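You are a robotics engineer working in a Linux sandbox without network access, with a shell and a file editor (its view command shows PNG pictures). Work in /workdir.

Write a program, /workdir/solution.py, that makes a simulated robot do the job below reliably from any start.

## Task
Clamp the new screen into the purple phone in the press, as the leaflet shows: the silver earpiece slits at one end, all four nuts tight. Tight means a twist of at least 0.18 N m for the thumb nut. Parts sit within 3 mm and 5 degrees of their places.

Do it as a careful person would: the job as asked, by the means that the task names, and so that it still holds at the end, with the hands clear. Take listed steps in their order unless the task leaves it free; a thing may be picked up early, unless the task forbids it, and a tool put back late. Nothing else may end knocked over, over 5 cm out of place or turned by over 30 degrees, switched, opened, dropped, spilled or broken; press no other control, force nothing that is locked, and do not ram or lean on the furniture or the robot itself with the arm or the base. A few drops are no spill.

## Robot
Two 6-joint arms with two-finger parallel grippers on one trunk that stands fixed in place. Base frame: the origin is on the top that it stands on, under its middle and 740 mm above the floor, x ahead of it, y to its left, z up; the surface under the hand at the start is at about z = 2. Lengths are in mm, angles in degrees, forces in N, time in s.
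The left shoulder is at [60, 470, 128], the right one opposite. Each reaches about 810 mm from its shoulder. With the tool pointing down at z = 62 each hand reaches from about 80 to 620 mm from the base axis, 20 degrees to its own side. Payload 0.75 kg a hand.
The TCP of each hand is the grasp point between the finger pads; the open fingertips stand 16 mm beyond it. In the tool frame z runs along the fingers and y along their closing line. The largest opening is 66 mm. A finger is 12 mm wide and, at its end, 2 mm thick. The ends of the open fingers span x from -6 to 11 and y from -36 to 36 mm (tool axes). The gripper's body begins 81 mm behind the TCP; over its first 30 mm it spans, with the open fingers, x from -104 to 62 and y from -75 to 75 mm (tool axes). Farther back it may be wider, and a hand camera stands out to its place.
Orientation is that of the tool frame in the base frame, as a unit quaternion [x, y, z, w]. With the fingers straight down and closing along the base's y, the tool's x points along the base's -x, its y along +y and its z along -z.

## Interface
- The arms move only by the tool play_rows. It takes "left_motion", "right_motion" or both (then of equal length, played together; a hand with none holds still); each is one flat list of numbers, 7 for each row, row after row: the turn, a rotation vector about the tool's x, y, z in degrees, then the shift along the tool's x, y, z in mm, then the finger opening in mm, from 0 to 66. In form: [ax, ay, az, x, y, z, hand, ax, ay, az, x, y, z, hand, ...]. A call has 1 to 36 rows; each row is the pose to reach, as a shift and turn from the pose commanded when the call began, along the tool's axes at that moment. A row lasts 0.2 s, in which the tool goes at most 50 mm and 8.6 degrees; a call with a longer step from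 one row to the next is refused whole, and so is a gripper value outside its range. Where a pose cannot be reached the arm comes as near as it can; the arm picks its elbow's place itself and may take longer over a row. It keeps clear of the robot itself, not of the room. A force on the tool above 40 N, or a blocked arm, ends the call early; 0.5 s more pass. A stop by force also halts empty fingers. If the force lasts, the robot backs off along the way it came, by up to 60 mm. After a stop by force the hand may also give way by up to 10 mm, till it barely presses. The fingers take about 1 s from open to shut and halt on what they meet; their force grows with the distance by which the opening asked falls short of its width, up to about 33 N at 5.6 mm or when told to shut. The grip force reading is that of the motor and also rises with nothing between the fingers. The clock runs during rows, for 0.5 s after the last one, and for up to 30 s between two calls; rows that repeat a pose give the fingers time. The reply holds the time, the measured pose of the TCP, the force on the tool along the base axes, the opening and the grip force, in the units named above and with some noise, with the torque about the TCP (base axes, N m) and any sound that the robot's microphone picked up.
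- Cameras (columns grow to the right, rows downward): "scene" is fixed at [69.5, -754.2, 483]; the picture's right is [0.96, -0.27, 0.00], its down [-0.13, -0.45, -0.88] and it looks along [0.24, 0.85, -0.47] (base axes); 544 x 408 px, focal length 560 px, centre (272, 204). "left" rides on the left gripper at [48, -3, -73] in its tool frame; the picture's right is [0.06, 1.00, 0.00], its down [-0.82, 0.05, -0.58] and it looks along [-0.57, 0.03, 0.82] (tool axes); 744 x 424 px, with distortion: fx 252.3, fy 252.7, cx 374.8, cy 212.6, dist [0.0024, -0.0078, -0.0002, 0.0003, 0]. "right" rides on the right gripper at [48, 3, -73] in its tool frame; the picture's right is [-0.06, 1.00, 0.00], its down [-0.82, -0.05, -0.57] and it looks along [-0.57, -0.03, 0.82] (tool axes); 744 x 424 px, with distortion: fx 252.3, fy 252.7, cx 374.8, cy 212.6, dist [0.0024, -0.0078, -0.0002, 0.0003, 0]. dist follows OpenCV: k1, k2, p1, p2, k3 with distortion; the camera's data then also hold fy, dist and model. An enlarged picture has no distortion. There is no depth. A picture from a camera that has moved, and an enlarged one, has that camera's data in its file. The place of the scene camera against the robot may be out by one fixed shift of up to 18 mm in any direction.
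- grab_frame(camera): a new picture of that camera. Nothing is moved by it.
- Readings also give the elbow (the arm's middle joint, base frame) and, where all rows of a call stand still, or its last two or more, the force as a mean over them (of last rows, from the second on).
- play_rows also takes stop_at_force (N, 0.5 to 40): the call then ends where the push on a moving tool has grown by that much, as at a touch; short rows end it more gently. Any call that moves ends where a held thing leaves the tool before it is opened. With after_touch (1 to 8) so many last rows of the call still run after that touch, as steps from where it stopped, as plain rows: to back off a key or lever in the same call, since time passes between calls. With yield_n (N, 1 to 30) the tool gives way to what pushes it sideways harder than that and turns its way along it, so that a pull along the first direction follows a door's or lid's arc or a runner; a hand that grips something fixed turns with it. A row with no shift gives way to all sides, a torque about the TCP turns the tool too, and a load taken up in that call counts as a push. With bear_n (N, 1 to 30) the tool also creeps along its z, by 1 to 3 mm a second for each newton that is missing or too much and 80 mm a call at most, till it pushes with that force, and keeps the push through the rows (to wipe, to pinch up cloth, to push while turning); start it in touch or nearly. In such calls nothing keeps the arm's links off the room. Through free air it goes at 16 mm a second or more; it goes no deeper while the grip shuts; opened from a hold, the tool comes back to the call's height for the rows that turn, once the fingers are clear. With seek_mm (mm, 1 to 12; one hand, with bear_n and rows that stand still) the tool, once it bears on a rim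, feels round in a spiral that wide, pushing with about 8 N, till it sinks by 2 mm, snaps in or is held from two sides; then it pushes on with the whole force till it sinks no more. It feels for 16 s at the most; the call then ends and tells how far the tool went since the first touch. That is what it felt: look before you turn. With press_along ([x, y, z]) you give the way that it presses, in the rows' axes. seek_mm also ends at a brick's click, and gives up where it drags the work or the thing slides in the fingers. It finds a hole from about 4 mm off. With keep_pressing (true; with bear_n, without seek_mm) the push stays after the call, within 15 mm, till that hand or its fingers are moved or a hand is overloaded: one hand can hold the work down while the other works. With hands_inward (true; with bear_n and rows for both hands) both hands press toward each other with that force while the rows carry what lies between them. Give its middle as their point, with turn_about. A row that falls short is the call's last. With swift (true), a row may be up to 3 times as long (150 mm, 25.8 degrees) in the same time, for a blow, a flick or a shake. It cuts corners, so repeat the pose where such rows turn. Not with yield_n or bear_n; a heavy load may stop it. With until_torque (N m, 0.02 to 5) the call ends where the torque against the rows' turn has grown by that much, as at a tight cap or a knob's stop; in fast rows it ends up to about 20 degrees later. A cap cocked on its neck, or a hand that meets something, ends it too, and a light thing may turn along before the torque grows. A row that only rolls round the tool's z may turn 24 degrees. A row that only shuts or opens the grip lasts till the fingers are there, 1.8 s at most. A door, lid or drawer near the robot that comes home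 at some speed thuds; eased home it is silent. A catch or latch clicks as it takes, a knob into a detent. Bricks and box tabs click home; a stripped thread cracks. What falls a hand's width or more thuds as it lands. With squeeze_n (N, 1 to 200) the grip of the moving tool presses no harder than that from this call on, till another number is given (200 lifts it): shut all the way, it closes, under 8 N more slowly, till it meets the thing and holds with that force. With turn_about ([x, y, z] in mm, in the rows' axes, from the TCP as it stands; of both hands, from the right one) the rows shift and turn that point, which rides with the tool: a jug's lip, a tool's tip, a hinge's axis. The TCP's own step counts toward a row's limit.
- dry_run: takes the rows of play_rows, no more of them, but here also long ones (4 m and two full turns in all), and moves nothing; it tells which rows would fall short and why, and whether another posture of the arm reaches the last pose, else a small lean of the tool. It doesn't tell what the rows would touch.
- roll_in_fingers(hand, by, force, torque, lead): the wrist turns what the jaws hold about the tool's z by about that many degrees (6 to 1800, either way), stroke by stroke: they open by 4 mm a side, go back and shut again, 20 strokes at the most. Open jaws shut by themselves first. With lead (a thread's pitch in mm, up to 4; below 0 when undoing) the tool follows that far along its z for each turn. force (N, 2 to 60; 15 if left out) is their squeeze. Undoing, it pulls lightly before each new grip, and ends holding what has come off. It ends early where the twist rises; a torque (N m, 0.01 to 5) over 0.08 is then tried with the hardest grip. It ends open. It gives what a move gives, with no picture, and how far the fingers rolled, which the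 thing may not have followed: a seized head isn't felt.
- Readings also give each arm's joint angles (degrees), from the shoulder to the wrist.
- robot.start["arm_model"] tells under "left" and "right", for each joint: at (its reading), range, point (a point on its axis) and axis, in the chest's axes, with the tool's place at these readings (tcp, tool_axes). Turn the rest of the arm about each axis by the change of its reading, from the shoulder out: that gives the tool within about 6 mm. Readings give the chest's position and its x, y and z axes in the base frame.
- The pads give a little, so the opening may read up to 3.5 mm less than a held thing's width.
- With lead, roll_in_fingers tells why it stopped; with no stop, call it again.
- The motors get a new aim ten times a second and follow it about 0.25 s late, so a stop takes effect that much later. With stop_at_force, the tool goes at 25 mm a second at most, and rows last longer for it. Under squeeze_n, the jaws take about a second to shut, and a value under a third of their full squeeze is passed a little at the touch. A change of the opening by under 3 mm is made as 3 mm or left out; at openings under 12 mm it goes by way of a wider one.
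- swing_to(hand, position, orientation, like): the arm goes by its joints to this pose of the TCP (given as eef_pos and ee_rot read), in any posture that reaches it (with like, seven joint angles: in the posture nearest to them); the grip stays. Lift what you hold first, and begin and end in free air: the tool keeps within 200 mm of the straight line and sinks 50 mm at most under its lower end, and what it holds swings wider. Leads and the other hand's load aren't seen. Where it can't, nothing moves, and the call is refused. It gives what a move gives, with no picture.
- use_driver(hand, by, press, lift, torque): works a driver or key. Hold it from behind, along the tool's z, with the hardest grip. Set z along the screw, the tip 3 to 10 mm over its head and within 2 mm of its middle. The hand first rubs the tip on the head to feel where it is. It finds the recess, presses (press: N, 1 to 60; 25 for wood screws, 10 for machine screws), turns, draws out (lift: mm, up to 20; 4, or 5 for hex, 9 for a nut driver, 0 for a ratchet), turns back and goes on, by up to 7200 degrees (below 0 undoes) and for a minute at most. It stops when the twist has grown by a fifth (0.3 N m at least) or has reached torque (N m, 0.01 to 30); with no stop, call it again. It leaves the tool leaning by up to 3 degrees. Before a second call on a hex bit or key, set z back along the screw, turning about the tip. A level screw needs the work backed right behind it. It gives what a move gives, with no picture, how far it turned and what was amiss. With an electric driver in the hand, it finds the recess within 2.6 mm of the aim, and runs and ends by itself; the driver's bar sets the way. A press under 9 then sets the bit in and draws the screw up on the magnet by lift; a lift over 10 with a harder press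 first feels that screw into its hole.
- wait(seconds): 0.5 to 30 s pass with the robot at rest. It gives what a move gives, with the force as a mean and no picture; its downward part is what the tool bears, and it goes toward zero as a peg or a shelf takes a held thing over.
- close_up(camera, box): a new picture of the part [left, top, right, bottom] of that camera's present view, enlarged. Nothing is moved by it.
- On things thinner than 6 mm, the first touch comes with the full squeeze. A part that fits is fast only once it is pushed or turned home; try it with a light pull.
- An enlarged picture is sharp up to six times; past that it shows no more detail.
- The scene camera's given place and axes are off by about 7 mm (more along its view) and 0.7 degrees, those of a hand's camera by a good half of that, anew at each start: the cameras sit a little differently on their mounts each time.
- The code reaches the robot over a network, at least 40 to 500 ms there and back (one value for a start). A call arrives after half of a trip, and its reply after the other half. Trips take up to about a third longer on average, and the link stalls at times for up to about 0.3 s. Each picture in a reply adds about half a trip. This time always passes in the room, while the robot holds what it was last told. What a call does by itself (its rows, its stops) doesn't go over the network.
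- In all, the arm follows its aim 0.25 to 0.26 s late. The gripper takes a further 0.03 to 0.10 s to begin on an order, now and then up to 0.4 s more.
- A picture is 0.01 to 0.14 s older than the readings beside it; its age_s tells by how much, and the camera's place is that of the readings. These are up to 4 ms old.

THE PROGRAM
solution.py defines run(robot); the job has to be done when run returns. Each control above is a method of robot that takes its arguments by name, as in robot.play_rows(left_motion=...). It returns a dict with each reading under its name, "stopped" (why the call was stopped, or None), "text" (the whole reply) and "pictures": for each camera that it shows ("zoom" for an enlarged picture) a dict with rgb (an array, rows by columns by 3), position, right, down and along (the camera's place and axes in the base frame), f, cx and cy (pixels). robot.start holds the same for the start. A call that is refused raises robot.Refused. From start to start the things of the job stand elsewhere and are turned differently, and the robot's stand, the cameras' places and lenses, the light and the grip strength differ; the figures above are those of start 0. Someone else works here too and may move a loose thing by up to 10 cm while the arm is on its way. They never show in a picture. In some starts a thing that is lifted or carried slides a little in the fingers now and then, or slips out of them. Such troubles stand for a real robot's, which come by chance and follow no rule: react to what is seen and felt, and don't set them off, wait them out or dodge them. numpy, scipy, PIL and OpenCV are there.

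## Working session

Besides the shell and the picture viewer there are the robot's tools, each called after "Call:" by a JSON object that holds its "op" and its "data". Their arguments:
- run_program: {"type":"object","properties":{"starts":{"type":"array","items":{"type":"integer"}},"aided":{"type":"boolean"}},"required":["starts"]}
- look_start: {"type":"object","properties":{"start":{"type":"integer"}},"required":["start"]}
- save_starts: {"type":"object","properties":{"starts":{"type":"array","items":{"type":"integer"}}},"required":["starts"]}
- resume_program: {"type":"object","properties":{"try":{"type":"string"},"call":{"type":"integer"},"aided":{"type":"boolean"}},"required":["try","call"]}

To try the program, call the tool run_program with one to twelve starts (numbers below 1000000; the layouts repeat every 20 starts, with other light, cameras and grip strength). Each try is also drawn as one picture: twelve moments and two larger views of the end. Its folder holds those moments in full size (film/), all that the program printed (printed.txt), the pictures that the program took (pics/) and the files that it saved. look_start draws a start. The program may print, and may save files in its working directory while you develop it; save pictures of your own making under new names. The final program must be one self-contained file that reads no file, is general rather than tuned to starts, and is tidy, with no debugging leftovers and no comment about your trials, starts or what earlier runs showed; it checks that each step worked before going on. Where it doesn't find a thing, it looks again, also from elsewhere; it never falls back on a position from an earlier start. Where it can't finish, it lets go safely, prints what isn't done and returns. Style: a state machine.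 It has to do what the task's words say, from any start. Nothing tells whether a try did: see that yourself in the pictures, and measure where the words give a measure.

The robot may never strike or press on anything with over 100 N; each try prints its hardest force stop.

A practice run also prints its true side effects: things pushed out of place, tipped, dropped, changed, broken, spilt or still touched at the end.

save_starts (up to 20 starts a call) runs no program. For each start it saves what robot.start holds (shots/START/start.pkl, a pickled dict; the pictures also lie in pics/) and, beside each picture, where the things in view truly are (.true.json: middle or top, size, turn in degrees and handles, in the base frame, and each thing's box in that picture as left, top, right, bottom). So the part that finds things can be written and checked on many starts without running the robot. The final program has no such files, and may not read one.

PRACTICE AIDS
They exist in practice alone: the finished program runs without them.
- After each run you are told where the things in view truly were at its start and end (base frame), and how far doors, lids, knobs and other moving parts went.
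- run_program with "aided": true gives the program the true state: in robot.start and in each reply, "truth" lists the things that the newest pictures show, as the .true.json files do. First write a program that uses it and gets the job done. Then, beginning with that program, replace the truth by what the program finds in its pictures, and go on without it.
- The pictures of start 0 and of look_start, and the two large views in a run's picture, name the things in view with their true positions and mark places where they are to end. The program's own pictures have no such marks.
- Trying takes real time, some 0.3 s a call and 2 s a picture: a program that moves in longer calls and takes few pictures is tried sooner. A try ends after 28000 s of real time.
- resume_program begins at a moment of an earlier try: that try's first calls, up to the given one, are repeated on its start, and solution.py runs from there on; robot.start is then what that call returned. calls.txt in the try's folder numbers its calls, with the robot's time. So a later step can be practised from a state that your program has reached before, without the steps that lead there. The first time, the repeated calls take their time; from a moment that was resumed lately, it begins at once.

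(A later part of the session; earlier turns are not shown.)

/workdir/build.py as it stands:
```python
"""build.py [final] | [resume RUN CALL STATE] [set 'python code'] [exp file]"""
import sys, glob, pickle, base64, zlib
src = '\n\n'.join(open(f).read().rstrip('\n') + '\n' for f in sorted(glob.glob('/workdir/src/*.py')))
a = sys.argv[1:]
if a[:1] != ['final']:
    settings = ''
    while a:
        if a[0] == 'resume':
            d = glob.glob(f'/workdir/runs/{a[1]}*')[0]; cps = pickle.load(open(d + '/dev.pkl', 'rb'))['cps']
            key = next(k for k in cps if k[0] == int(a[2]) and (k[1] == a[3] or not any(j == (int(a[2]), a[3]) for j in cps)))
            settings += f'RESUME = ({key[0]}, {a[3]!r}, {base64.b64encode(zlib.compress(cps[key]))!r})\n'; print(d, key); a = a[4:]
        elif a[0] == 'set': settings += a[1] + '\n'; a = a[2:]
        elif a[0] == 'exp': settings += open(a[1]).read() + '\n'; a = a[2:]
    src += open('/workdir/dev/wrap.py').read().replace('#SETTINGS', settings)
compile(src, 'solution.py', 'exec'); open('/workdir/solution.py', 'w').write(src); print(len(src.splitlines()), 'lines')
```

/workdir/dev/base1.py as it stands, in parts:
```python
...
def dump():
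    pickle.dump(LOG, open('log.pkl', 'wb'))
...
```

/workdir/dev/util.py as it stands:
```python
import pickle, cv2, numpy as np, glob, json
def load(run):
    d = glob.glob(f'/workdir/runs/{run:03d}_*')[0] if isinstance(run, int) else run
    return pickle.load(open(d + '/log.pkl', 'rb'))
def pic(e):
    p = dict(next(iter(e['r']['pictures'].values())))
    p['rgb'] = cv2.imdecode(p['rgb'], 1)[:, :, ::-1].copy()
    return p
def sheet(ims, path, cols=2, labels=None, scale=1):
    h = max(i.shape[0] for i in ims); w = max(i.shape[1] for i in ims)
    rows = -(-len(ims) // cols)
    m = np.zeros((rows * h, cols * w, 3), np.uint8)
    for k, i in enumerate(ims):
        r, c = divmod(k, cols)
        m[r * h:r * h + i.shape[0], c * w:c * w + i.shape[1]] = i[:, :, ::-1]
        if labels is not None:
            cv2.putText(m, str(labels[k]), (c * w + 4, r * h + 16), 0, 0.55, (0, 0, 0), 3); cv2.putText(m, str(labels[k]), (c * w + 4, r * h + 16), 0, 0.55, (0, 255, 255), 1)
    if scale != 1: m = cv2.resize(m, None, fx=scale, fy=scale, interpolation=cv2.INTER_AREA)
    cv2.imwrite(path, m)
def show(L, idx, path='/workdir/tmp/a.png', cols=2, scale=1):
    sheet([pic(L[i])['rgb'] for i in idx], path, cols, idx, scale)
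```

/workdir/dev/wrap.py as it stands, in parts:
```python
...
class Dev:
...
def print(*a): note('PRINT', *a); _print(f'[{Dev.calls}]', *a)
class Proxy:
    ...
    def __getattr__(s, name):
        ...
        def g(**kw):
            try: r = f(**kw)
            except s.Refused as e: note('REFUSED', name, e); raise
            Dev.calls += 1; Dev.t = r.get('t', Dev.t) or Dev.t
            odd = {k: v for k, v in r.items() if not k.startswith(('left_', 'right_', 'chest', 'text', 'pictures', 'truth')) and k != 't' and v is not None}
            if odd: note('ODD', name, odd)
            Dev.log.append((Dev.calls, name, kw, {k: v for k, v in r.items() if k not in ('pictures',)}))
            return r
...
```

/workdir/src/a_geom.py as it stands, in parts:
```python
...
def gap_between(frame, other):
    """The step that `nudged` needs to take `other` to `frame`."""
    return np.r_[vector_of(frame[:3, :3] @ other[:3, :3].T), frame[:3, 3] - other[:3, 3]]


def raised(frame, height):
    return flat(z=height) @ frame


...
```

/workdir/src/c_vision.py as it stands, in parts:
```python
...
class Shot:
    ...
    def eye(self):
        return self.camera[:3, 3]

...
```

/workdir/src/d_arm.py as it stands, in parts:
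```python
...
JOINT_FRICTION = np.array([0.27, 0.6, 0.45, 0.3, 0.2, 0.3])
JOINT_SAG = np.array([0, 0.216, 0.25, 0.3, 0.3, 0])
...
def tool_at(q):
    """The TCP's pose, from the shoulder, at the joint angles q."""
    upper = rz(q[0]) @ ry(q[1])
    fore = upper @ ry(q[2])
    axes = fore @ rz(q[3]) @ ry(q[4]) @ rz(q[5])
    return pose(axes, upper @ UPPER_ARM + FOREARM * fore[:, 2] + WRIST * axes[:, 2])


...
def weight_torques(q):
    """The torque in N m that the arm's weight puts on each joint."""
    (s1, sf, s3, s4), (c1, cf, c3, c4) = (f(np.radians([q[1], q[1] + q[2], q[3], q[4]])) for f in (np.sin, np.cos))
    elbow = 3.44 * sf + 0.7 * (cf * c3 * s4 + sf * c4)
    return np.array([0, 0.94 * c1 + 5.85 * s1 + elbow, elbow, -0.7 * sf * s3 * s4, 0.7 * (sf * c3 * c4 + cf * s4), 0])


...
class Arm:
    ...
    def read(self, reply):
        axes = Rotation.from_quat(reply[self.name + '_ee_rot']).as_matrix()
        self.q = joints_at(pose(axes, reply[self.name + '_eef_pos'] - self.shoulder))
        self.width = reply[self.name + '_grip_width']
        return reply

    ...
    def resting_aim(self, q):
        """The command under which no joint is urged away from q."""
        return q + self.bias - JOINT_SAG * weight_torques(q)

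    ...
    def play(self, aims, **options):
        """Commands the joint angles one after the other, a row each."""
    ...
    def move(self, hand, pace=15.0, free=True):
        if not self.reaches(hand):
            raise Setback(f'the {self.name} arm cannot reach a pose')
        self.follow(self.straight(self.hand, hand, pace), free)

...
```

```bash
cd /workdir; cut -c1-230 runs/008_start0/notes.txt
```

```text
[0 0] STATE prepare
[2 4] ODD play_rows {"left joints allow a turn about the tool's z of": [170.0, -170.0]}
[2 4]   move l 11 to [360.8 470.4 240.7] dq [ 42.2 -24.8  22.4   0.    1.2  41.9] miss [-0.11 -0.46  0.11  0.84  0.37  2.7 ] F [0.3, 0.4, 0.1] w 66.0
[4 9] ODD play_rows {"right joints allow a turn about the tool's z of": [170.0, -170.0]}
[4 9]   move r 11 to [ 362.3 -471.   239.7] dq [-61.6 -34.9  43.7   0.  -10.  -61.3] miss [-0.   -0.57 -0.23  2.27 -1.    1.7 ] F [3.4, -0.3, 0.5] w 66.0
[5 10] ODD play_rows {"left joints allow a turn about the tool's z of": [170.0, -170.0]}
[5 10]   fingers (40,) {} w 39.9 grip 0.1
[6 10] ODD close_up {'2.79 times; it has an f, cx and cy of its own': ''}
[7 12] ODD play_rows {"right joints allow a turn about the tool's z of": [170.0, -170.0]}
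[7 12]   fingers (40,) {} w 39.9 grip 0.0
[8 12] ODD close_up {'2.79 times; it has an f, cx and cy of its own': ''}
[8 12] STATE measure_arms
[9 16] ODD play_rows {"left joints allow a turn about the tool's z of": [170.0, -170.0]}
[9 16]   move l 14 to [188.  196.  260.6] dq [-65.3  -6.    2.6  -0.   -6.2  -0. ] miss [-0.12 -0.05  0.31  1.05 -0.12  0.56] F [1.2, 0.1, 1.6] w 66.0
[10 16] ODD close_up {'1.46 times; it has an f, cx and cy of its own': ''}
[10 16]   press q0.91 n292 [ -3.93   1.52   0.65 -13.09 -52.17  14.61] sd [0.16 0.18 0.11 0.14 0.37 0.44]
[11 16] ODD grab_frame {'taken': ''}
[12 20] ODD play_rows {"left joints allow a turn about the tool's z of": [170.0, -170.0]}
[12 20]   move l 11 to [199.9 149.6 141.4] dq [ -1.3   0.6  25.6  -3.1 -44.1  -0. ] miss [-0.24  0.06  0.24  0.97 -1.34  1.41] F [1.0, -1.8, -0.4] w 66.0
[13 20] ODD close_up {'1.81 times; it has an f, cx and cy of its own': ''}
[13 20]   press q0.84 n266 [-0.11 -0.06 -0.05 -0.85 -0.43  0.29] sd [0.07 0.09 0.06 0.08 0.16 0.15]
[14 27] ODD play_rows {"left joints allow a turn about the tool's z of": [120.0, -80.0]}
[14 27]   move l 27 to [ 99.   66.7 152.3] dq [-28.7  23.4 -29.2  21.7  29.2 -88.6] miss [-0.38  0.07 -0.09 -1.21 -0.19  2.31] F [0.1, -2.4, 1.1] w 66.0
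[15 27] ODD close_up {'2.42 times; it has an f, cx and cy of its own': ''}
[15 27]   press q0.93 n300 [ 0.13 -0.07  0.04  1.41 -0.8   1.38] sd [0.06 0.07 0.06 0.14 0.05 0.12]
[16 33] ODD play_rows {"left joints allow a turn about the tool's z of": [300.0, -40.0]}
[16 33]   move l 23 to [209.8 -26.1 153. ] dq [ 20.5  32.8 -53.9 -16.4  27.5 -43.6] miss [-0.5   0.14 -0.39 -2.04 -1.38  3.02] F [-0.3, -1.0, -0.9] w 66.0
[17 33] ODD close_up {'1.53 times; it has an f, cx and cy of its own': ''}
[17 33]   press q0.91 n272 [ 0.27  0.29 -0.08 -1.18  0.83 -1.12] sd [0.1  0.11 0.06 0.06 0.07 0.16]
[18 40] ODD play_rows {"left joints allow a turn about the tool's z of": [170.0, -170.0]}
[18 40]   move l 26 to [222.7  87.6 124.5] dq [  8.7 -32.2  56.6  -4.9 -35.7 132.9] miss [ 0.19 -0.12  0.34 -1.4  -2.49 -0.49] F [1.6, -5.4, 1.7] w 66.0
[19 40] ODD close_up {'1.48 times; it has an f, cx and cy of its own': ''}
[19 40]   press q0.94 n267 [-0.01  0.09 -0.07 -0.19 -0.03  0.21] sd [0.07 0.09 0.06 0.06 0.1  0.14]
[20 45] ODD play_rows {"left joints allow a turn about the tool's z of": [80.0, -260.0]}
[20 45]   move l 18 to [320.5 156.  148.6] dq [ 26.8   0.4  -3.1 -20.1   8.1  86.7] miss [ 0.34  0.04  0.18 -0.88  1.66 -1.37] F [-2.4, 0.5, -1.5] w 66.0
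[21 45] ODD close_up {'1.67 times; it has an f, cx and cy of its own': ''}
[21 45]   press q0.89 n310 [-0.07  0.15  0.   -1.3  -0.79 -0.63] sd [0.08 0.1  0.07 0.1  0.17 0.18]
[22 50] ODD play_rows {"left joints allow a turn about the tool's z of": [40.0, -300.0]}
[22 50]   move l 14 to [317.8  21.2 195.7] dq [-18.9  32.3 -61.7  17.2  33.2  45.7] miss [-0.56 -0.35  0.05  1.18  1.15  5.65] F [-0.8, 1.6, -0.2] w 66.0
[23 50] ODD close_up {'1.93 times; it has an f, cx and cy of its own': ''}
[23 50]   press q0.91 n300 [-0.13  0.03 -0.09  0.19 -0.01  0.68] sd [0.08 0.09 0.06 0.09 0.05 0.17]
[24 50] ODD grab_frame {'taken': ''}
[25 58] ODD play_rows {"left joints allow a turn about the tool's z of": [140.0, -200.0]}
[26 61] ODD play_rows {"left joints allow a turn about the tool's z of": [170.0, -170.0]}
[26 61]   move l 25 to [361.5 469.5 237.6] dq [  59.2  -50.3   64.4    3.1  -15.3 -131.3] miss [ 0.11 -0.09 -0.46  1.47 -0.46 -0.43] F [3.9, 0.2, 2.1] w 66.0
[27 66] ODD play_rows {"right joints allow a turn about the tool's z of": [170.0, -170.0]}
[27 66]   move r 15 to [ 195.3 -107.6  261.6] dq [ 69.8  10.  -14.2  -0.   -5.2   0.1] miss [ 0.28 -0.09  0.19 -0.67 -1.57  1.57] F [-1.6, -3.8, -2.1] w 66.0
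[28 66] ODD close_up {'1.70 times; it has an f, cx and cy of its own': ''}
[28 66]   press q0.92 n300 [ -2.08  -1.3    4.49   0.92 -14.29  -6.47] sd [0.15 0.18 0.09 0.12 0.23 0.41]
[29 66] ODD grab_frame {'taken': ''}
[30 70] ODD play_rows {"right joints allow a turn about the tool's z of": [180.0, -170.0]}
[30 70]   move r 11 to [ 178.  -162.4  142. ] dq [ -0.2 -19.9  47.2  -1.2 -40.4  -4.1] miss [ 0.05 -0.24  0.16  2.39  2.7   1.98] F [1.7, 2.6, 0.0] w 66.0
[31 70] ODD close_up {'2.92 times; it has an f, cx and cy of its own': ''}
[31 70]   press q0.87 n285 [-0.01 -0.2  -0.12 -0.22 -0.    1.96] sd [0.05 0.07 0.06 0.09 0.2  0.14]
[32 76] ODD play_rows {"right joints allow a turn about the tool's z of": [90.0, -130.0]}
[32 76]   move r 26 to [101.8  -4.  153.5] dq [ 24.7  39.3 -49.2 -21.   31.9  82.8] miss [ 0.3   0.24 -0.02 -2.05 -1.21  3.48] F [0.4, -2.9, -0.1] w 66.0
[33 76] ODD close_up {'2.58 times; it has an f, cx and cy of its own': ''}
[33 76]   press q0.94 n300 [ 0.08  0.13 -0.   -0.23 -0.19  0.23] sd [0.06 0.08 0.06 0.16 0.06 0.14]
[34 83] ODD play_rows {"right joints allow a turn about the tool's z of": [40.0, -300.0]}
[34 83]   move r 24 to [194.3  36.4 152.9] dq [-16.9  23.3 -40.4  15.7  25.   48.6] miss [ 0.51 -0.13 -0.07  0.24  2.03  2.92] F [0.5, 6.8, 2.5] w 66.0
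[35 83] ODD close_up {'1.64 times; it has an f, cx and cy of its own': ''}
[35 83]   press q0.87 n269 [ 0.03  0.21  0.04 -0.1  -0.57  0.53] sd [0.07 0.11 0.05 0.08 0.06 0.15]
[36 90] ODD play_rows {"right joints allow a turn about the tool's z of": [180.0, -170.0]}
[36 90]   move r 26 to [226.3 -19.3 126.4] dq [  -7.8  -21.6   41.6    5.1  -31.  -132.2] miss [ 0.37 -0.03  0.02 -1.07  2.66  1.41] F [2.0, 6.7, 1.1] w 66.0
[37 90] ODD close_up {'1.50 times; it has an f, cx and cy of its own': ''}
[37 90]   press q0.92 n264 [ 0.04  0.05  0.06  0.28 -0.23  0.02] sd [0.09 0.1  0.06 0.06 0.07 0.14]
[38 95] ODD play_rows {"right joints allow a turn about the tool's z of": [260.0, -90.0]}
[38 95]   move r 17 to [325.8 -81.  151.5] dq [-22.7  -0.3  -2.   18.9   6.3 -80.8] miss [-0.02 -0.23  0.1  -1.5   0.23  1.51] F [0.5, 0.9, 1.0] w 66.0
[39 95] ODD close_up {'1.76 times; it has an f, cx and cy of its own': ''}
[39 95]   press q0.91 n316 [ 0.14  0.07  0.01 -0.68  0.73 -0.48] sd [0.09 0.11 0.07 0.12 0.16 0.21]
[40 99] ODD play_rows {"right joints allow a turn about the tool's z of": [310.0, -30.0]}
[40 99]   move r 12 to [290.2  -4.2 196. ] dq [ 15.9  22.9 -48.1 -16.7  31.  -50.2] miss [ 0.33 -0.23 -0.15  0.71 -2.15  6.04] F [-3.1, -5.8, -3.5] w 66.0
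[41 99] ODD close_up {'1.90 times; it has an f, cx and cy of its own': ''}
[41 99]   press q0.98 n315 [-0.05 -0.    0.07  0.19 -0.69  0.46] sd [0.07 0.09 0.05 0.06 0.05 0.15]
[42 99] ODD grab_frame {'taken': ''}
[42 99] STATE survey
[43 107] ODD play_rows {"right joints allow a turn about the tool's z of": [210.0, -130.0]}
[44 111] ODD play_rows {"right joints allow a turn about the tool's z of": [180.0, -170.0]}
[44 111]   move r 25 to [ 361.1 -470.   237.9] dq [-62.8 -52.   66.8  -2.6 -16.4 130.6] miss [-0.01 -0.01  0.39  1.07  0.04 -0.12] F [1.5, 0.0, 0.6] w 66.0
[45 115] ODD play_rows {"left joints allow a turn about the tool's z of": [170.0, -170.0]}
[45 115]   move l 12 to [213.3 291.8 230.6] dq [-48.6 -13.3  12.9  -0.4   0.1   0.3] miss [-0.23  0.11  0.57  1.53 -1.2   0.6 ] F [3.0, -2.2, 2.4] w 13.8
[46 115] ODD grab_frame {'taken': ''}
[47 115] ODD close_up {'3.27 times; it has an f, cx and cy of its own': ''}
[47 115]   locate base pad q1.00 n110 [365.57 113.78   4.13] gap [  0.71  -1.43 -87.64   0.78  -7.57   1.13] tilt 1.4
[48 115] ODD close_up {'1.82 times; it has an f, cx and cy of its own': ''}
[48 115]   locate phone q0.92 n210 [338.22 334.26   0.76] gap [ -0.25  -0.21 -95.66   0.26  -6.36  -2.24] tilt 0.3
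[49 115] ODD close_up {'1.55 times; it has an f, cx and cy of its own': ''}
[49 115]   locate pressure plate q0.20 n41 [26.68 24.01  2.43] gap [  0.46  -0.27 -33.83 -28.92 -33.31  -0.57] tilt 0.5
[50 115] ODD close_up {'5.00 times; it has an f, cx and cy of its own': ''}
[50 115]   locate corner stop q0.43 n43 [473.87  58.68   2.81] gap [-2.54  2.11 -1.69 13.51 -5.36 -0.19] tilt 3.3
[50 115]   locate thumb nut q1.00 n113 [455.07  57.17   3.14] gap [-0.01 -0.18 10.02  1.2  -0.36  0.14] tilt 0.2
[51 115] ODD close_up {'4.99 times; it has an f, cx and cy of its own': ''}
[51 115]   locate corner stop q0.99 n88 [425.71 113.17   2.75] gap [ -0.02  -0.14 122.74  -9.6   -5.34  -0.25] tilt 0.1
[51 115]   locate thumb nut q0.33 n34 [429.27 115.02   3.31] gap [ 1.6   2.55 -1.67  0.46  3.01  0.31] tilt 3.0
[52 115] ODD close_up {'5.00 times; it has an f, cx and cy of its own': ''}
[52 115]   locate corner stop q0.99 n94 [272.2  238.1    2.48] gap [-0.01  0.1  40.86 -5.22 -1.34 -0.52] tilt 0.1
[52 115]   locate thumb nut q0.27 n31 [270.18 238.95   3.64] gap [-0.71  1.86  8.92 -0.74  6.01  0.64] tilt 2.0
[53 115] ODD close_up {'4.99 times; it has an f, cx and cy of its own': ''}
[53 115]   locate spacer q0.99 n77 [215.13 290.49   3.81] gap [-0.39  0.01 -5.38  0.41  0.28  0.81] tilt 0.4
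[54 120] ODD play_rows {"left joints allow a turn about the tool's z of": [170.0, -170.0]}
[54 120]   move l 7 to [361.6 294.  229.4] dq [ 18.7  22.2 -21.3   0.4  -0.6  -0.1] miss [ 0.27  0.01 -0.66 -1.9  -0.14 -0.62] F [0.7, -1.2, 0.2] w 13.8
[55 120] ODD grab_frame {'taken': ''}
[56 120] ODD close_up {'2.06 times; it has an f, cx and cy of its own': ''}
[56 120]   locate base pad q0.97 n138 [362.69 116.09   6.53] gap [  0.04  -0.27 -87.31  -0.09  -0.81   3.53] tilt 0.2
[57 120] ODD close_up {'2.48 times; it has an f, cx and cy of its own': ''}
[57 120]   locate screen q0.74 n87 [368.47 -18.11   4.61] gap [  1.98  -0.74  93.37   6.14 -25.9    1.61] tilt 1.9
[58 120] ODD close_up {'4.88 times; it has an f, cx and cy of its own': ''}
[58 120]   locate corner stop q0.96 n94 [364.18 214.3    2.53] gap [  0.23  -0.06 -87.15  -1.44 -11.46  -0.47] tilt 0.2
[58 120]   locate thumb nut q0.24 n26 [368.76 229.91  -0.94] gap [ 0.41 -3.52  2.73  9.64 10.66 -3.94] tilt 3.5
[59 120] ODD close_up {'5.00 times; it has an f, cx and cy of its own': ''}
[59 120]   locate corner stop q0.97 n38 [475.58 287.28   1.93] gap [  -4.95    2.48 -126.7     3.88  -17.58   -1.07] tilt 4.5
[59 120]   locate thumb nut q0.42 n18 [476.62 295.05   2.94] gap [-0.09  0.22 -1.94 11.42 -3.31 -0.06] tilt 0.2
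[60 125] ODD play_rows {"left joints allow a turn about the tool's z of": [170.0, -170.0]}
[60 125]   move l 10 to [379.4 125.1 234.3] dq [-16.9  26.7 -37.6  -0.3  10.5  -0.6] miss [-0.09  0.15  0.09 -1.49  1.72  4.28] F [-7.8, 8.9, -5.4] w 13.8
[61 125] ODD grab_frame {'taken': ''}
[62 125] ODD close_up {'2.06 times; it has an f, cx and cy of its own': ''}
[62 125]   locate screen q0.67 n93 [368.2  -21.34   6.35] gap [-0.67  1.08 93.3   2.88 -6.5   3.35] tilt 1.1
[63 125] ODD close_up {'1.48 times; it has an f, cx and cy of its own': ''}
[63 125]   locate pressure plate q0.93 n196 [ 176.35 -227.14   -0.19] gap [  0.03  -0.2  -67.42  -9.96 -22.62  -3.19] tilt 0.2
[64 125] ODD close_up {'4.38 times; it has an f, cx and cy of its own': ''}
[64 125]   locate corner stop q0.99 n96 [475.91 286.18   2.02] gap [  -5.04    2.53 -126.95   -3.23  -11.55   -0.98] tilt 4.6
[64 125]   locate thumb nut q0.20 n23 [474.59 283.83   4.94] gap [ 1.86 -2.5  17.8   1.95 -7.41  1.94] tilt 3.1
[65 125] ODD close_up {'4.85 times; it has an f, cx and cy of its own': ''}
[65 125]   locate spacer q0.92 n79 [ 245.47 -107.78    3.33] gap [-0.2  -0.13 -1.59  1.1   0.86  0.33] tilt 0.2
[66 125] ODD close_up {'4.94 times; it has an f, cx and cy of its own': ''}
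[66 125]   locate spacer q0.00 n0 [271.56 -51.76   3.  ] gap [  0.    0.  -12.  -12.6 -12.6   0. ] tilt 0.0
[67 125] ODD close_up {'4.99 times; it has an f, cx and cy of its own': ''}
[67 125]   locate spacer q1.00 n84 [440.48 160.66   3.94] gap [-0.15 -0.43 -6.14 -0.01 -0.15  0.94] tilt 0.5
[68 131] ODD play_rows {"left joints allow a turn about the tool's z of": [170.0, -170.0]}
[68 131]   move l 11 to [362.4 470.2 236.7] dq [ 47.1 -35.3  46.1   0.3 -10.1   0.2] miss [-0.03  0.38 -0.78  2.4   0.22 -1.31] F [6.3, 0.2, 3.4] w 13.8
[69 135] ODD play_rows {"right joints allow a turn about the tool's z of": [180.0, -170.0]}
[69 135]   move r 14 to [381.1 -86.6 235.4] dq [ 49.8  45.8 -62.6   0.2  16.9   0.3] miss [ 0.56 -0.2  -0.03 -1.26 -0.08  5.35] F [-8.7, -9.5, -6.1] w 13.8
[70 135] ODD grab_frame {'taken': ''}
[71 135] ODD close_up {'4.34 times; it has an f, cx and cy of its own': ''}
[71 135]   locate corner stop q0.36 n34 [ 465.29 -146.51    2.68] gap [-0.84 -3.72  0.71  2.45 -0.79 -0.32] tilt 3.8
[71 135]   locate thumb nut q0.98 n111 [ 455.77 -151.78    3.21] gap [-0.07 -0.17 10.62 -0.58  0.45  0.21] tilt 0.2
[72 135] ODD close_up {'5.00 times; it has an f, cx and cy of its own': ''}
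[72 135]   locate corner stop q0.27 n28 [459.59 -50.94   0.32] gap [-1.07  0.18  0.53  4.69  0.13 -2.68] tilt 1.1
[72 135]   locate thumb nut q0.99 n112 [447.66 -57.59   3.12] gap [  0.04  -0.17 -15.13  -0.75  -0.02   0.12] tilt 0.2
[73 135] ODD close_up {'5.00 times; it has an f, cx and cy of its own': ''}
[73 135]   locate corner stop q0.28 n29 [477.78  14.69   3.46] gap [-0.01  1.62  0.79 12.75  9.57  0.46] tilt 1.6
[73 135]   locate thumb nut q1.00 n113 [458.05  -1.25   3.39] gap [ 0.1  -0.13 -9.17 -0.48  0.14  0.39] tilt 0.2
[74 140] ODD play_rows {"right joints allow a turn about the tool's z of": [180.0, -170.0]}
[74 140]   move r 11 to [ 368.1 -219.7  227.9] dq [-10.8 -27.4  43.6  -0.4 -15.7  -0.1] miss [-0.3  -0.08  0.03  1.13  1.46 -2.05] F [4.6, 4.1, 4.3] w 13.8
[75 140] ODD grab_frame {'taken': ''}
[76 140] ODD close_up {'1.97 times; it has an f, cx and cy of its own': ''}
[76 140]   locate top pad q0.99 n130 [ 421.22 -241.18    1.88] gap [  0.6    0.18 -19.23   0.28   0.18  -1.12] tilt 0.6
[77 140] ODD close_up {'4.98 times; it has an f, cx and cy of its own': ''}
[77 140]   locate spacer q0.97 n78 [ 323.52 -192.95    3.89] gap [ 0.26  0.46 -0.07  0.02  0.24  0.89] tilt 0.5
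[77 140] STATE choose
[77 140] STATE approach corner stop left place 0 cost 0.7 lean 0 hand yaw -89
[78 144] ODD play_rows {"right joints allow a turn about the tool's z of": [180.0, -170.0]}
[78 144]   move r 10 to [ 360.2 -469.9  235.5] dq [-39.1 -18.7  19.9   0.1  -1.3   0. ] miss [ 0.   -0.   -0.08  0.19  0.14 -2.51] F [3.6, 0.5, 1.2] w 13.8
[79 148] ODD play_rows {"left joints allow a turn about the tool's z of": [170.0, -170.0]}
[79 148]   move l 14 to [266.5 236.8  50.8] dq [-48.8   9.9  25.2  -0.4 -35.9  -0.1] miss [ 0.34  0.67  0.38 -0.81  2.92 -2.65] F [-1.7, -0.2, -0.2] w 38.7
[80 148] ODD close_up {'3.28 times; it has an f, cx and cy of its own': ''}
[80 148]   locate corner stop q1.00 n95 [271.97 238.23   1.81] gap [-0.03 -0.07 -0.01 -0.24  0.12 -0.67] tilt 0.1
[81 150] ODD play_rows {"left joints allow a turn about the tool's z of": [170.0, -170.0]}
[81 150]   move l 5 to [265.4 236.   16.3] dq [-0.5  3.9  2.7  0.3 -7.3 -0.2] miss [ 0.4   0.07 -0.37 -1.6   1.99 -1.52] F [1.8, -1.9, -0.2] w 38.7
[82 150] ODD close_up {'3.92 times; it has an f, cx and cy of its own': ''}
[82 150]   locate corner stop q0.99 n94 [272.39 237.78   1.84] gap [ 0.07 -0.22  0.04  0.42 -0.45  0.02] tilt 0.2
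[83 152] ODD play_rows {"left joints allow a turn about the tool's z of": [170.0, -170.0]}
[83 152]   move l 2 to [266.5 234.4   4.2] dq [ 0.1  1.8  0.4 -0.2 -2.5 -0.1] miss [-0.12 -0.03 -0.4  -0.94  0.84 -0.65] F [2.3, -2.0, -0.9] w 38.7
[83 152] STATE grasp
[84 154] ODD play_rows {"left joints allow a turn about the tool's z of": [170.0, -170.0]}
[84 154]   move l 1 to [266.5 235.    4.2] dq [-0.   0.2 -0.4  0.1  0.3 -0.5] miss [ 0.14 -0.05  0.12 -0.97  1.43 -0.6 ] F [0.0, 0.8, -1.4] w 38.7
[85 155] ODD play_rows {"left joints allow a turn about the tool's z of": [170.0, -170.0]}
[85 155]   move l 1 to [266.2 234.    3.3] dq [ 0.1  0.1 -0.3 -0.2  0.1  0.3] miss [ 0.18  0.32  0.22 -1.31  0.46 -1.5 ] F [0.4, -1.6, -2.1] w 38.7
[86 156] ODD play_rows {"left joints allow a turn about the tool's z of": [170.0, -170.0]}
[86 156]   move l 1 to [268.2 232.1   5.6] dq [ 0.  -0.2 -0.1  0.2 -0.1  0.1] miss [-0.31 -0.21  0.01  0.73 -1.43  0.8 ] F [2.0, -3.1, -0.3] w 38.7
[87 158] ODD play_rows {"left joints allow a turn about the tool's z of": [170.0, -170.0]}
[87 158]   fingers (0,) {'squeeze_n': 20} w 26.4 grip 19.3
[88 160] ODD play_rows {"left joints allow a turn about the tool's z of": [170.0, -170.0]}
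[88 160]   move l 4 to [268.2 233.   25.6] dq [ 0.  -2.6 -1.4  0.   4.  -0. ] miss [-0.02 -0.03 -0.23 -0.38  0.82  0.02] F [-1.2, 1.2, -0.2] w 26.4
[88 160] STATE bring
[89 164] ODD play_rows {"left joints allow a turn about the tool's z of": [140.0, -200.0]}
[89 164]   move l 13 to [278.7 104.8  57.6] dq [-10.4  15.3 -28.7  -0.   13.8  29.2] miss [-0.48 -0.21 -0.4   0.5  -0.51  2.56] F [0.0, -0.9, -0.4] w 26.4
[89 164] STATE align
[90 164] ODD close_up {'3.86 times; it has an f, cx and cy of its own': ''}
[90 164]   locate corner stop q0.88 n65 [284.38 106.63  54.07] gap [ 0.45 -0.31  0.24 -0.03  2.06 -0.85] tilt 0.4
[91 164] ODD grab_frame {'taken': ''}
[91 164]   press q0.90 n170 [-0.11  0.   -0.01  0.03  0.21  0.07] sd [0.09 0.12 0.08 0.08 0.09 0.12]
[92 166] ODD play_rows {"left joints allow a turn about the tool's z of": [140.0, -200.0]}
[92 166]   move l 2 to [277.3 103.6  39. ] dq [ 0.2  1.8  1.2 -0.5 -2.9  0.3] miss [ 0.05  0.02  0.05 -0.97  0.02  0.18] F [0.5, 0.6, -0.9] w 26.4
[93 167] ODD play_rows {"left joints allow a turn about the tool's z of": [140.0, -200.0]}
[93 167]   move l 1 to [278.8 102.2  38.6] dq [ 0.1  0.1 -0.1 -0.  -0.1  0.2] miss [-0.19 -0.22 -0.04  0.48 -1.36 -0.26] F [0.5, -2.0, 0.7] w 26.4
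[94 168] ODD play_rows {"left joints allow a turn about the tool's z of": [140.0, -200.0]}
[94 168]   move l 1 to [277.6 104.5  38.2] dq [ 0.1 -0.1  0.1 -0.1  0.3  0.1] miss [ 0.21  0.03 -0.03 -0.67  0.98 -0.57] F [-1.0, 2.1, -1.2] w 26.4
[95 170] ODD play_rows {"left joints allow a turn about the tool's z of": [140.0, -200.0]}
[95 170]   move l 1 to [278.8 103.9  38.8] dq [ 0.1  0.  -0.2 -0.1 -0.1  0.1] miss [-0.03  0.11  0.21  0.45  0.31 -0.02] F [-0.1, 1.0, -1.5] w 26.4
[96 170] ODD close_up {'3.82 times; it has an f, cx and cy of its own': ''}
[96 170]   locate corner stop q0.96 n71 [284.52 105.94  34.86] gap [-0.04  0.05 -0.   -0.02  0.01  0.01] tilt 0.4
[97 170] ODD grab_frame {'taken': ''}
[97 170]   press q0.83 n145 [-0.11 -0.   -0.01  0.06  0.33 -0.03] sd [0.08 0.1  0.08 0.07 0.08 0.09]
[98 171] ODD play_rows {"left joints allow a turn about the tool's z of": [140.0, -200.0]}
[98 171]   move l 1 to [278.  104.5  34. ] dq [-0.2  0.5  0.4  0.4 -0.9 -0.1] miss [ 0.09  0.02 -0.06 -0.34  0.87  0.33] F [-1.7, 2.8, -1.3] w 26.4
[99 173] ODD play_rows {"left joints allow a turn about the tool's z of": [140.0, -200.0]}
[99 173]   move l 1 to [278.3 104.5  33.6] dq [-0.   0.1 -0.1 -0.  -0.1 -0.1] miss [ 0.09  0.02 -0.06 -0.05  0.87 -0.07] F [-1.9, 4.0, -1.7] w 26.4
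[100 174] ODD play_rows {"left joints allow a turn about the tool's z of": [140.0, -200.0]}
[100 174]   move l 1 to [279.5 103.4  34. ] dq [-0.   0.1 -0.1 -0.  -0.  -0.1] miss [ 0.09  0.02 -0.05  1.15 -0.32  0.32] F [-0.1, -0.3, -0.5] w 26.4
[101 176] ODD play_rows {"left joints allow a turn about the tool's z of": [140.0, -200.0]}
[101 176]   move l 1 to [279.3 103.2  33.1] dq [-0.1 -0.2  0.3 -0.  -0.3 -0.1] miss [ 0.01 -0.06 -0.14  0.97 -0.44 -0.59] F [1.9, -3.5, -1.7] w 26.4
[102 177] ODD play_rows {"left joints allow a turn about the tool's z of": [140.0, -200.0]}
[102 177]   move l 1 to [278.2 104.6  34.8] dq [-0.1 -0.2  0.2 -0.1  0.  -0.2] miss [-0.15 -0.22 -0.15 -0.19  0.97  1.09] F [0.0, -0.4, -1.7] w 26.4
[103 178] ODD play_rows {"left joints allow a turn about the tool's z of": [140.0, -200.0]}
[103 178]   move l 1 to [278.6 103.7  33.5] dq [ 0.   0.4 -0.4 -0.1  0.3 -0.1] miss [ 0.01 -0.06 -0.14  0.28  0.05 -0.19] F [1.0, -1.6, -0.6] w 26.4
[103 178] STATE insert
[104 180] ODD play_rows {"left joints allow a turn about the tool's z of": [140.0, -200.0]}
[104 180]   move l 3 to [279.2 103.6  29.3] dq [-0.   0.6  0.5 -0.1 -1.1 -0.1] miss [-0.16 -0.2  -0.17  0.88 -0.09  2.58] F [0.8, -0.7, 2.6] w 26.4
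[105 182] ODD play_rows {"left joints allow a turn about the tool's z of": [140.0, -200.0]}
[105 182]   move l 2 to [279.3 103.7  23.1] dq [-0.1  0.8  0.4 -0.1 -0.9 -0.2] miss [-0.01 -0.18 -0.37  0.96  0.01  1.41] F [0.2, 1.3, 0.6] w 26.4
[105 182] STATE release
[106 183] ODD play_rows {"left joints allow a turn about the tool's z of": [140.0, -200.0]}
[106 183]   fingers (35,) {} w 35.4 grip 0.0
[107 185] ODD play_rows {"left joints allow a turn about the tool's z of": [140.0, -200.0]}
[107 185]   move l 4 to [279.1 104.4  46.9] dq [ 0.  -2.2 -2.   0.   4.3 -0.1] miss [ 0.37  0.25  0.16 -0.12  0.58 -2.33] F [0.4, 0.0, -1.9] w 35.4
[107 185] STATE inspect
[108 185] ODD close_up {'3.75 times; it has an f, cx and cy of its own': ''}
[108 185]   locate corner stop q0.98 n93 [285.41 105.47  17.86] gap [ 0.05  0.08  0.31 -0.27 -0.38 -1.5 ] tilt 0.1
[109 185] ODD grab_frame {'taken': ''}
[109 185]   press q0.86 n169 [-0.08 -0.04 -0.04  0.29  0.36 -0.09] sd [0.07 0.1  0.08 0.07 0.08 0.1 ]
[109 185] PRINT corner stop is in [ 0.01 -0.06 -0.03  0.35 -0.33  0.03]
[109 185] STATE choose
```

```bash
cd /workdir; python3 - <<'E'
s=open('dev/wrap.py').read()
s=s.replace("and k != 't' and v is not None}","and k not in ('t', 'taken') and v is not None and 'joints allow' not in k and 'cx and cy' not in k}")
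open('dev/wrap.py','w').write(s)
E
mkdir -p exp; cat > exp/servo.py <<'E'
def EXPERIMENT(job):
    arm = job.arms[0]; rec = []; rng = np.random.default_rng(0)
    def log(tag, u=0):
        r = Dev.log[-1][3]; rec.append(dict(tag=tag, u=u, q=arm.q.copy(), aim=arm.aim.copy(), F=r.get('left_mean force', r['left_force']), T=r['left_wrist_torque'], t=r['t'], keys=list(r)))
    arm.move(raised(arm.hand, 20)); arm.bias[:] = 0; log('start')
    for k in range(4): arm.play([arm.aim] * 3); log('still')
    for k in range(6): arm.play([arm.aim + 1e-3 * (-1) ** k] * 3); log('tiny')
    for k in range(6): arm.play([arm.aim + 0.02 * (-1) ** k] * 3); log('small')
    for k in range(6): arm.play([arm.aim + 0.1, arm.aim, arm.aim]); log('outback')
    for share in (0.4, 0.7, 1.0, 1.3):
        for rows in (1, 4, 12):
            for s in (1, -1, 1, -1):
                u = s * share * JOINT_FRICTION * np.array([1, 1, -1, 1, 1, 1]); a = arm.resting_aim(arm.q)
                arm.play([a + u] * rows + [a]); log((share, rows, s), u)
    for s in (1, -1):
        u = s * 0.7 * JOINT_FRICTION * np.array([1, 1, -1, 1, 1, 1]); arm.play([arm.resting_aim(arm.q) + u]); log('load')
        for k in range(5): arm.play([arm.aim] * 5); log('creep')
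    pickle.dump(rec, open('rec.pkl', 'wb'))
E
python3 build.py resume 008_start0 89 align exp exp/servo.py
```

```text
/workdir/runs/008_start0 (89, 'align')
1373 lines
```

Call:
{"op": "resume_program", "data": {"try": "008_start0", "call": 89}}

```text
start 0: the program ran to its end; ended at 302 s after 83 calls; force stops 0; side effects: sp stop3 is still touched; picture: runs/009_start0/film.png
truly, at the start (base frame, mm): corner stop middle [361.0, 214.0, 8.0], turned -88.0 degrees; corner stop middle [437.0, 104.0, 8.0], turned 122.0 degrees; corner stop middle [480.0, 288.0, 7.0], turned -128.0 degrees; corner stop middle [276.0, 224.0, 8.0], turned 40.0 degrees; base pad middle [365.0, 111.0, 12.0], turned -88.0 degrees; glued phone body middle [344.0, 328.0, 6.0], turned -96.0 degrees; new screen middle [369.0, -32.0, 10.0], turned -88.0 degrees; top pad middle [419.0, -248.0, 6.0], turned 160.0 degrees; pressure plate middle [175.0, -229.0, 20.0], turned -68.0 degrees; nylon spacer middle [444.0, 154.0, 7.0], turned 106.0 degrees; nylon spacer middle [221.0, 287.0, 7.0], turned -163.0 degrees; nylon spacer middle [244.0, -113.0, 7.0], turned -107.0 degrees; nylon spacer middle [321.0, -198.0, 7.0], turned -167.0 degrees; thumb nut middle [457.0, 49.0, 9.0], turned -97.0 degrees; thumb nut middle [460.0, -8.0, 9.0], turned -85.0 degrees; thumb nut middle [448.0, -65.0, 9.0], turned -121.0 degrees
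truly, at the end (base frame, mm): corner stop middle [361.0, 214.0, 8.0], turned -88.0 degrees; corner stop middle [437.0, 104.0, 8.0], turned 122.0 degrees; corner stop middle [480.0, 288.0, 7.0], turned -128.0 degrees; corner stop middle [297.0, 82.0, 134.0], turned 0.0 degrees; base pad middle [365.0, 111.0, 12.0], turned -88.0 degrees; glued phone body middle [344.0, 328.0, 6.0], turned -96.0 degrees; new screen middle [369.0, -32.0, 10.0], turned -88.0 degrees; top pad middle [419.0, -248.0, 6.0], turned 160.0 degrees; pressure plate middle [175.0, -229.0, 20.0], turned -68.0 degrees; nylon spacer middle [444.0, 154.0, 7.0], turned 106.0 degrees; nylon spacer middle [221.0, 287.0, 7.0], turned -163.0 degrees; nylon spacer middle [244.0, -113.0, 7.0], turned -107.0 degrees; nylon spacer middle [321.0, -198.0, 7.0], turned -167.0 degrees; thumb nut middle [457.0, 49.0, 9.0], turned -97.0 degrees; thumb nut middle [460.0, -8.0, 9.0], turned -85.0 degrees; thumb nut middle [448.0, -65.0, 9.0], turned -121.0 degrees
calls 172 sim 302 real 268 cpu 1
```

```bash
cd /workdir/dev; cat > t_servo.py <<'E'
from lib import *
rec=pickle.load(open(sys.argv[1]+'/rec.pkl','rb')); print(rec[1]['keys'][:12])
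def tau(r):
    T=tool_at(r['q']); J=np.array([gap_between(tool_at(r['q']+d),T) for d in np.eye(6)*1e-3])/1e-3
    return J[:,:3]@r['T']+J[:,3:]@r['F']/1000*57.3
for a,b in zip(rec,rec[1:]):
    print(str(b['tag']).ljust(14),'dq',np.round((b['q']-a['q'])*100).astype(int),'aim-q',np.round((b['aim']-b['q']+JOINT_SAG*weight_torques(b['q']))*100).astype(int),'tau',np.round(tau(b)*100).astype(int), round(b['t']-a['t'],1))
E
python3 t_servo.py ../runs/009_start0
```

```text
['stopped', 'text', 't', 'left_eef_pos', 'left_ee_rot', 'left_force', 'left_mean force', 'left_wrist_torque', 'left_grip_width', 'left_grasp_force', 'left_joint angles', 'left_elbow']
still          dq [ 0  1 -6  0  5  0] aim-q [ -5  27  22   1 -30   1] tau [-12  73 132  -6  57  -3] 1.2
still          dq [ 0  3 -7  0  4  0] aim-q [ -4  24  29   1 -34   2] tau [ -7  74 135   5  58   3] 1.2
still          dq [ 0  1 -6  0  5  0] aim-q [ -5  23  35   1 -38   1] tau [-13  54 115  -1  54  -2] 1.2
still          dq [  4  -4   8 -10 -18   8] aim-q [ -9  27  26  11 -20  -6] tau [-12  63 113   3  50   3] 1.2
tiny           dq [-1  1 -3  0  2 -1] aim-q [ -8  26  30  11 -22  -5] tau [ 8 51 99 -1 46  0] 1.2
tiny           dq [ 0  1 -6  0  5  0] aim-q [ -8  25  35  11 -27  -6] tau [  5  62 100   7  42   0] 1.2
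tiny           dq [ -7  -6   6  15 -10 -12] aim-q [ -2  30  29  -5 -17   6] tau [-5 50 89 -1 39 -1] 1.2
tiny           dq [ 0  2 -5  0  3  0] aim-q [ -2  29  34  -5 -20   6] tau [ 4 40 80  2 36 -3] 1.2
tiny           dq [ 0  3 -8  0  5 -1] aim-q [ -2  26  42  -5 -26   7] tau [-5 46 83  0 36  0] 1.2
tiny           dq [0 0 0 0 0 0] aim-q [ -2  26  42  -5 -26   7] tau [-11  39  65  -2  27   1] 1.2
small          dq [  5  -1   0 -12  -1   9] aim-q [ -4  29  44   9 -22   0] tau [ 0 25 49  5 19  1] 1.2
small          dq [ 1  0 -2  0  2  1] aim-q [ -8  27  45   7 -27  -4] tau [ 4 19 49  5 24  0] 1.2
small          dq [-1  1 -3  0  2 -1] aim-q [ -5  28  50   9 -27  -1] tau [-7 30 55 -3 21  0] 1.2
small          dq [0 0 0 0 0 0] aim-q [ -7  26  48   7 -29  -3] tau [ 4 24 43  3 17 -1] 1.2
small          dq [ 0  2 -5  0  3  0] aim-q [ -5  26  55   9 -30  -1] tau [ 1 22 46  3 19  0] 1.2
small          dq [0 0 0 0 0 0] aim-q [ -7  24  53   7 -32  -3] tau [ 6 26 40  2 14  0] 1.2
outback        dq [ -1  -5  14   3 -20  -2] aim-q [ -6  29  39   4 -12  -1] tau [  7  14 -27   1 -32  -2] 1.2
outback        dq [0 0 0 0 0 0] aim-q [ -6  29  39   4 -12  -1] tau [  1   1 -30   2 -25  -1] 1.2
outback        dq [0 0 0 0 0 0] aim-q [ -6  29  39   4 -12  -1] tau [-32 -20 -32 -13 -20   3] 1.2
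outback        dq [-4 -1  3  9 12 -8] aim-q [ -2  30  36  -5 -24   6] tau [25 23 31 13  7  0] 1.2
outback        dq [ 1  0 -2  0  2  1] aim-q [ -3  30  38  -5 -26   5] tau [-10  29  51  -6  29  -5] 1.2
outback        dq [0 0 0 0 0 0] aim-q [ -3  30  38  -5 -26   5] tau [-24  -4 -62  -8 -47   3] 1.2
(0.4, 1, 1)    dq [ 8 -4  6 -3 10  9] aim-q [ -8   4  -6   3 -10  -9] tau [ 21 101 121  16  43  -1] 1.0
(0.4, 1, -1)   dq [ -7   4 -10  16  -3 -12] aim-q [  7  -4  10 -16   3  12] tau [  0  46 -39   2 -41  -5] 1.0
(0.4, 1, 1)    dq [ -2  -4  -4  18 -12  -9] aim-q [  2   4   4 -18  12   9] tau [  7  39 -47  10 -45   5] 1.0
(0.4, 1, -1)   dq [ 0 -3  3  0  0  0] aim-q [ 0  3 -3  0  0  0] tau [-32  87  89  -3  15   3] 1.0
(0.4, 4, 1)    dq [  7   3 -12 -15  18  12] aim-q [ -7  -3  12  15 -18 -12] tau [ -3 141 206   6  75  -1] 1.6
(0.4, 4, -1)   dq [-2 -3 -6 10 23 -6] aim-q [  2   3   6 -10 -23   6] tau [-15 103 121   2  42   4] 1.6
(0.4, 4, 1)    dq [  6  -4 -15  12  22  17] aim-q [ -6   4  15 -12 -22 -17] tau [ 47  87  24  26 -17   0] 1.6
(0.4, 4, -1)   dq [-1 -3 -2  0  5 -1] aim-q [ 1  3  2  0 -5  1] tau [ -5 109  88   1  19   0] 1.6
(0.4, 12, 1)   dq [ -2  -8   8   9 -33  -5] aim-q [ 2  8 -7 -9 33  5] tau [ 44  73  -5  27 -34   1] 3.2
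(0.4, 12, -1)  dq [ -3   6 -23   1  17  -4] aim-q [  3  -6  23  -1 -17   4] tau [ 24  73 -22  11 -45   0] 3.2
(0.4, 12, 1)   dq [  1   1 -15   0  14   0] aim-q [ -1  -1  15   0 -14   0] tau [-36 109  54 -10 -16   0] 3.2
(0.4, 12, -1)  dq [ 1 -9  2  0  8  1] aim-q [-1  9 -2  0 -8 -1] tau [ -9 120 158   2  51   0] 3.2
(0.7, 1, 1)    dq [ 2 -4 -7  3  1  1] aim-q [-2  4  7 -3 -1 -1] tau [-25  74   9  -5 -18  -1] 1.0
(0.7, 1, -1)   dq [  2  -7   7  -9 -14   6] aim-q [-2  6 -7  9 14 -6] tau [-21  72  65  -6  21  -3] 1.0
(0.7, 1, 1)    dq [-3  2 -8  0  5 -4] aim-q [ 3 -2  8  0 -5  4] tau [-13  55  20  -3 -11   1] 1.0
(0.7, 1, -1)   dq [ -1  -5   6   3 -12  -2] aim-q [ 1  5 -6 -3 12  2] tau [ -3  89 -10   1 -45  -2] 1.0
(0.7, 4, 1)    dq [-2 -3 -3 24 11 -3] aim-q [  2   3   3 -24 -11   3] tau [-10  76  22   5 -12   5] 1.6
(0.7, 4, -1)   dq [  5   8 -24  -5  38  -2] aim-q [ -5  -8  24   5 -38   2] tau [18 87 81 15 27  3] 1.6
(0.7, 4, 1)    dq [  1  -9 -30  18  20  10] aim-q [ -1   9  30 -18 -20 -10] tau [ 31  94 123  13  37   1] 1.6
(0.7, 4, -1)   dq [-3  1 -9  9 21 -7] aim-q [  3  -1   9 -10 -21   7] tau [19 83 74  8 20 -6] 1.6
(0.7, 12, 1)   dq [  7  -2 -28   5   8  21] aim-q [ -7   2  28  -5  -8 -21] tau [ -3  29 -70   2 -57  -1] 3.2
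(0.7, 12, -1)  dq [-1 -8  2  0  6 -1] aim-q [ 1  8 -2  0 -6  1] tau [-48 141 183 -15  66  -6] 3.3
(0.7, 12, 1)   dq [  0   4 -40  24  -6 -17] aim-q [  0  -3  40 -24   6  17] tau [ 18  24 -89   9 -69   0] 3.2
(0.7, 12, -1)  dq [-1 -1 -8  0  9 -1] aim-q [ 1  1  8  0 -9  1] tau [ -8  88 104   3  39   1] 3.2
(1.0, 1, 1)    dq [ 0 -2 -5  3 -4 -1] aim-q [ 0  2  5 -3  5  1] tau [-9 83 70  3 18 -2] 1.0
(1.0, 1, -1)   dq [ 1 -3  0 -3 14  1] aim-q [ -1   3   0   3 -14  -1] tau [-47 158 154 -14  36  -3] 1.0
(1.0, 1, 1)    dq [  4   0 -22   3  11  11] aim-q [ -4   0  22  -3 -11 -11] tau [-19  70  35   2   0   3] 1.0
(1.0, 1, -1)   dq [ 1 -1 -3 -3 15  2] aim-q [ -1   1   3   3 -15  -2] tau [-17 114 123  -6  38  -4] 1.0
(1.0, 4, 1)    dq [ -7   4 -45  -8  27  -5] aim-q [  7  -4  45   8 -27   5] tau [-47  37  42 -14  11  -7] 1.6
(1.0, 4, -1)   dq [  1 -20   6 -21  -4  -1] aim-q [-1 19 -6 21  4  1] tau [-13 134 174  -7  59  -2] 1.6
(1.0, 4, 1)    dq [  4  -2 -26  14 -27   7] aim-q [ -4   2  26 -14  27  -7] tau [  -6    9 -196    3 -138   -1] 1.6
(1.0, 4, -1)   dq [ -1 -23   9 -19 -15  14] aim-q [  1  22  -9  19  15 -14] tau [34 67 65  8  9 -4] 1.6
(1.0, 12, 1)   dq [  2   7 -19  10  26 -18] aim-q [ -2  -7  19 -10 -26  18] tau [  0  41 -44   2 -49  -2] 3.2
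(1.0, 12, -1)  dq [  5 -32  14 -16 -20  18] aim-q [ -5  32 -14  16  20 -18] tau [-11  61 -45  -1 -53  -3] 3.2
(1.0, 12, 1)   dq [  3   5 -24  18  -1 -11] aim-q [ -3  -5  24 -18   1  11] tau [  -8  -11 -198   -2 -130    1] 3.2
(1.0, 12, -1)  dq [  0 -45  13 -24 -20   7] aim-q [  0  44 -12  24  20  -7] tau [-11  71  56 -12   8   1] 3.2
(1.3, 1, 1)    dq [  5   2 -19   0  17   4] aim-q [ -5  -2  19   0 -17  -4] tau [-5 35 16 -1  1 -6] 1.0
(1.3, 1, -1)   dq [ -1 -21   3 -32  -2  -8] aim-q [ 1 21 -3 32  2  8] tau [  7  76   4  -4 -39 -10] 1.0
(1.3, 1, 1)    dq [-8  1 -7 24 10 -8] aim-q [  8  -1   7 -24 -10   8] tau [ 46  68 -58  26 -69   3] 1.0
(1.3, 1, -1)   dq [  5 -34   7 -27 -16   5] aim-q [-5 33 -7 27 16 -5] tau [-33  -7 -61 -28 -43 -10] 1.0
(1.3, 4, 1)    dq [  2   0 -47  20  18  19] aim-q [ -2   0  48 -20 -18 -19] tau [  8  49 -45   5 -56  -1] 1.6
(1.3, 4, -1)   dq [  7 -30  -1 -28 -10   7] aim-q [-7 30  1 28 11 -7] tau [ -6  28 -16  -8 -21   1] 1.6
(1.3, 4, 1)    dq [ 13  -3 -30   4  11  10] aim-q [-13   3  30  -4 -11 -10] tau [-28  51 -35  -6 -42   4] 1.6
(1.3, 4, -1)   dq [ -4 -30   2   0 -20  -5] aim-q [ 4 29 -2  0 20  5] tau [ 25  29 -20   5 -27  -2] 1.6
(1.3, 12, 1)   dq [18 -5 -6 12  3 14] aim-q [-18   5   6 -12  -3 -14] tau [ 25  74 -23  23 -42   9] 3.2
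(1.3, 12, -1)  dq [ -5 -48   9  -5 -35 -11] aim-q [ 5 47 -9  5 35 11] tau [  6  10  -7  -1 -13  -4] 3.3
(1.3, 12, 1)   dq [ 25   3 -34  15   2  36] aim-q [-25  -3  34 -15  -2 -36] tau [ -34   23 -147  -11 -108    1] 3.2
(1.3, 12, -1)  dq [ -6 -54  25  -8 -33 -11] aim-q [  6  53 -25   8  33  11] tau [ -9  56  51 -11  17  -5] 3.2
load           dq [  4  -4   8   2 -14   4] aim-q [ 15  46 -39  19  28  17] tau [-26  79 171 -15  87  -5] 0.8
creep          dq [ 5  3 -8 -1  5  5] aim-q [ 10  43 -31  20  23  12] tau [ -6  75 133  -8  61  -7] 1.6
creep          dq [ 2  1 -6  0  4  2] aim-q [  8  42 -25  20  18  10] tau [-23  68 105 -18  43  -6] 1.6
creep          dq [-5  3 -9 13  8 -9] aim-q [ 13  39 -16   7  10  19] tau [-11  64  99 -16  39  -8] 1.6
creep          dq [  6  -8   5 -11 -11  10] aim-q [  6  47 -21  18  21  10] tau [-15  61  90 -16  35  -9] 1.6
creep          dq [ 0  2 -6  0  5  0] aim-q [  6  45 -15  18  16   9] tau [-10  43  64 -13  23  -9] 1.6
load           dq [ -5 -28  27 -24 -52  -5] aim-q [-14 -15   5   3  39 -16] tau [   9  -31 -260    0 -166   -2] 0.8
creep          dq [-1 -2 -1  0  3 -1] aim-q [-13 -13   6   2  35 -15] tau [   7   15 -181    5 -134    0] 1.6
creep          dq [ 0 -3  2  0  1 -1] aim-q [-12 -10   4   2  35 -14] tau [   7   26 -160    2 -125    0] 1.6
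creep          dq [ 0 -3  2  0  1 -1] aim-q [-12  -7   2   2  34 -14] tau [   6   26 -142    1 -110   -2] 1.6
creep          dq [  5  -1  -4 -13   2   8] aim-q [-16  -6   5  15  32 -22] tau [  14   30 -134    6 -107   -3] 1.6
creep          dq [ 0 -3  2  0  1 -1] aim-q [-16  -3   3  15  31 -21] tau [   2   28 -123    2 -100   -2] 1.6
```

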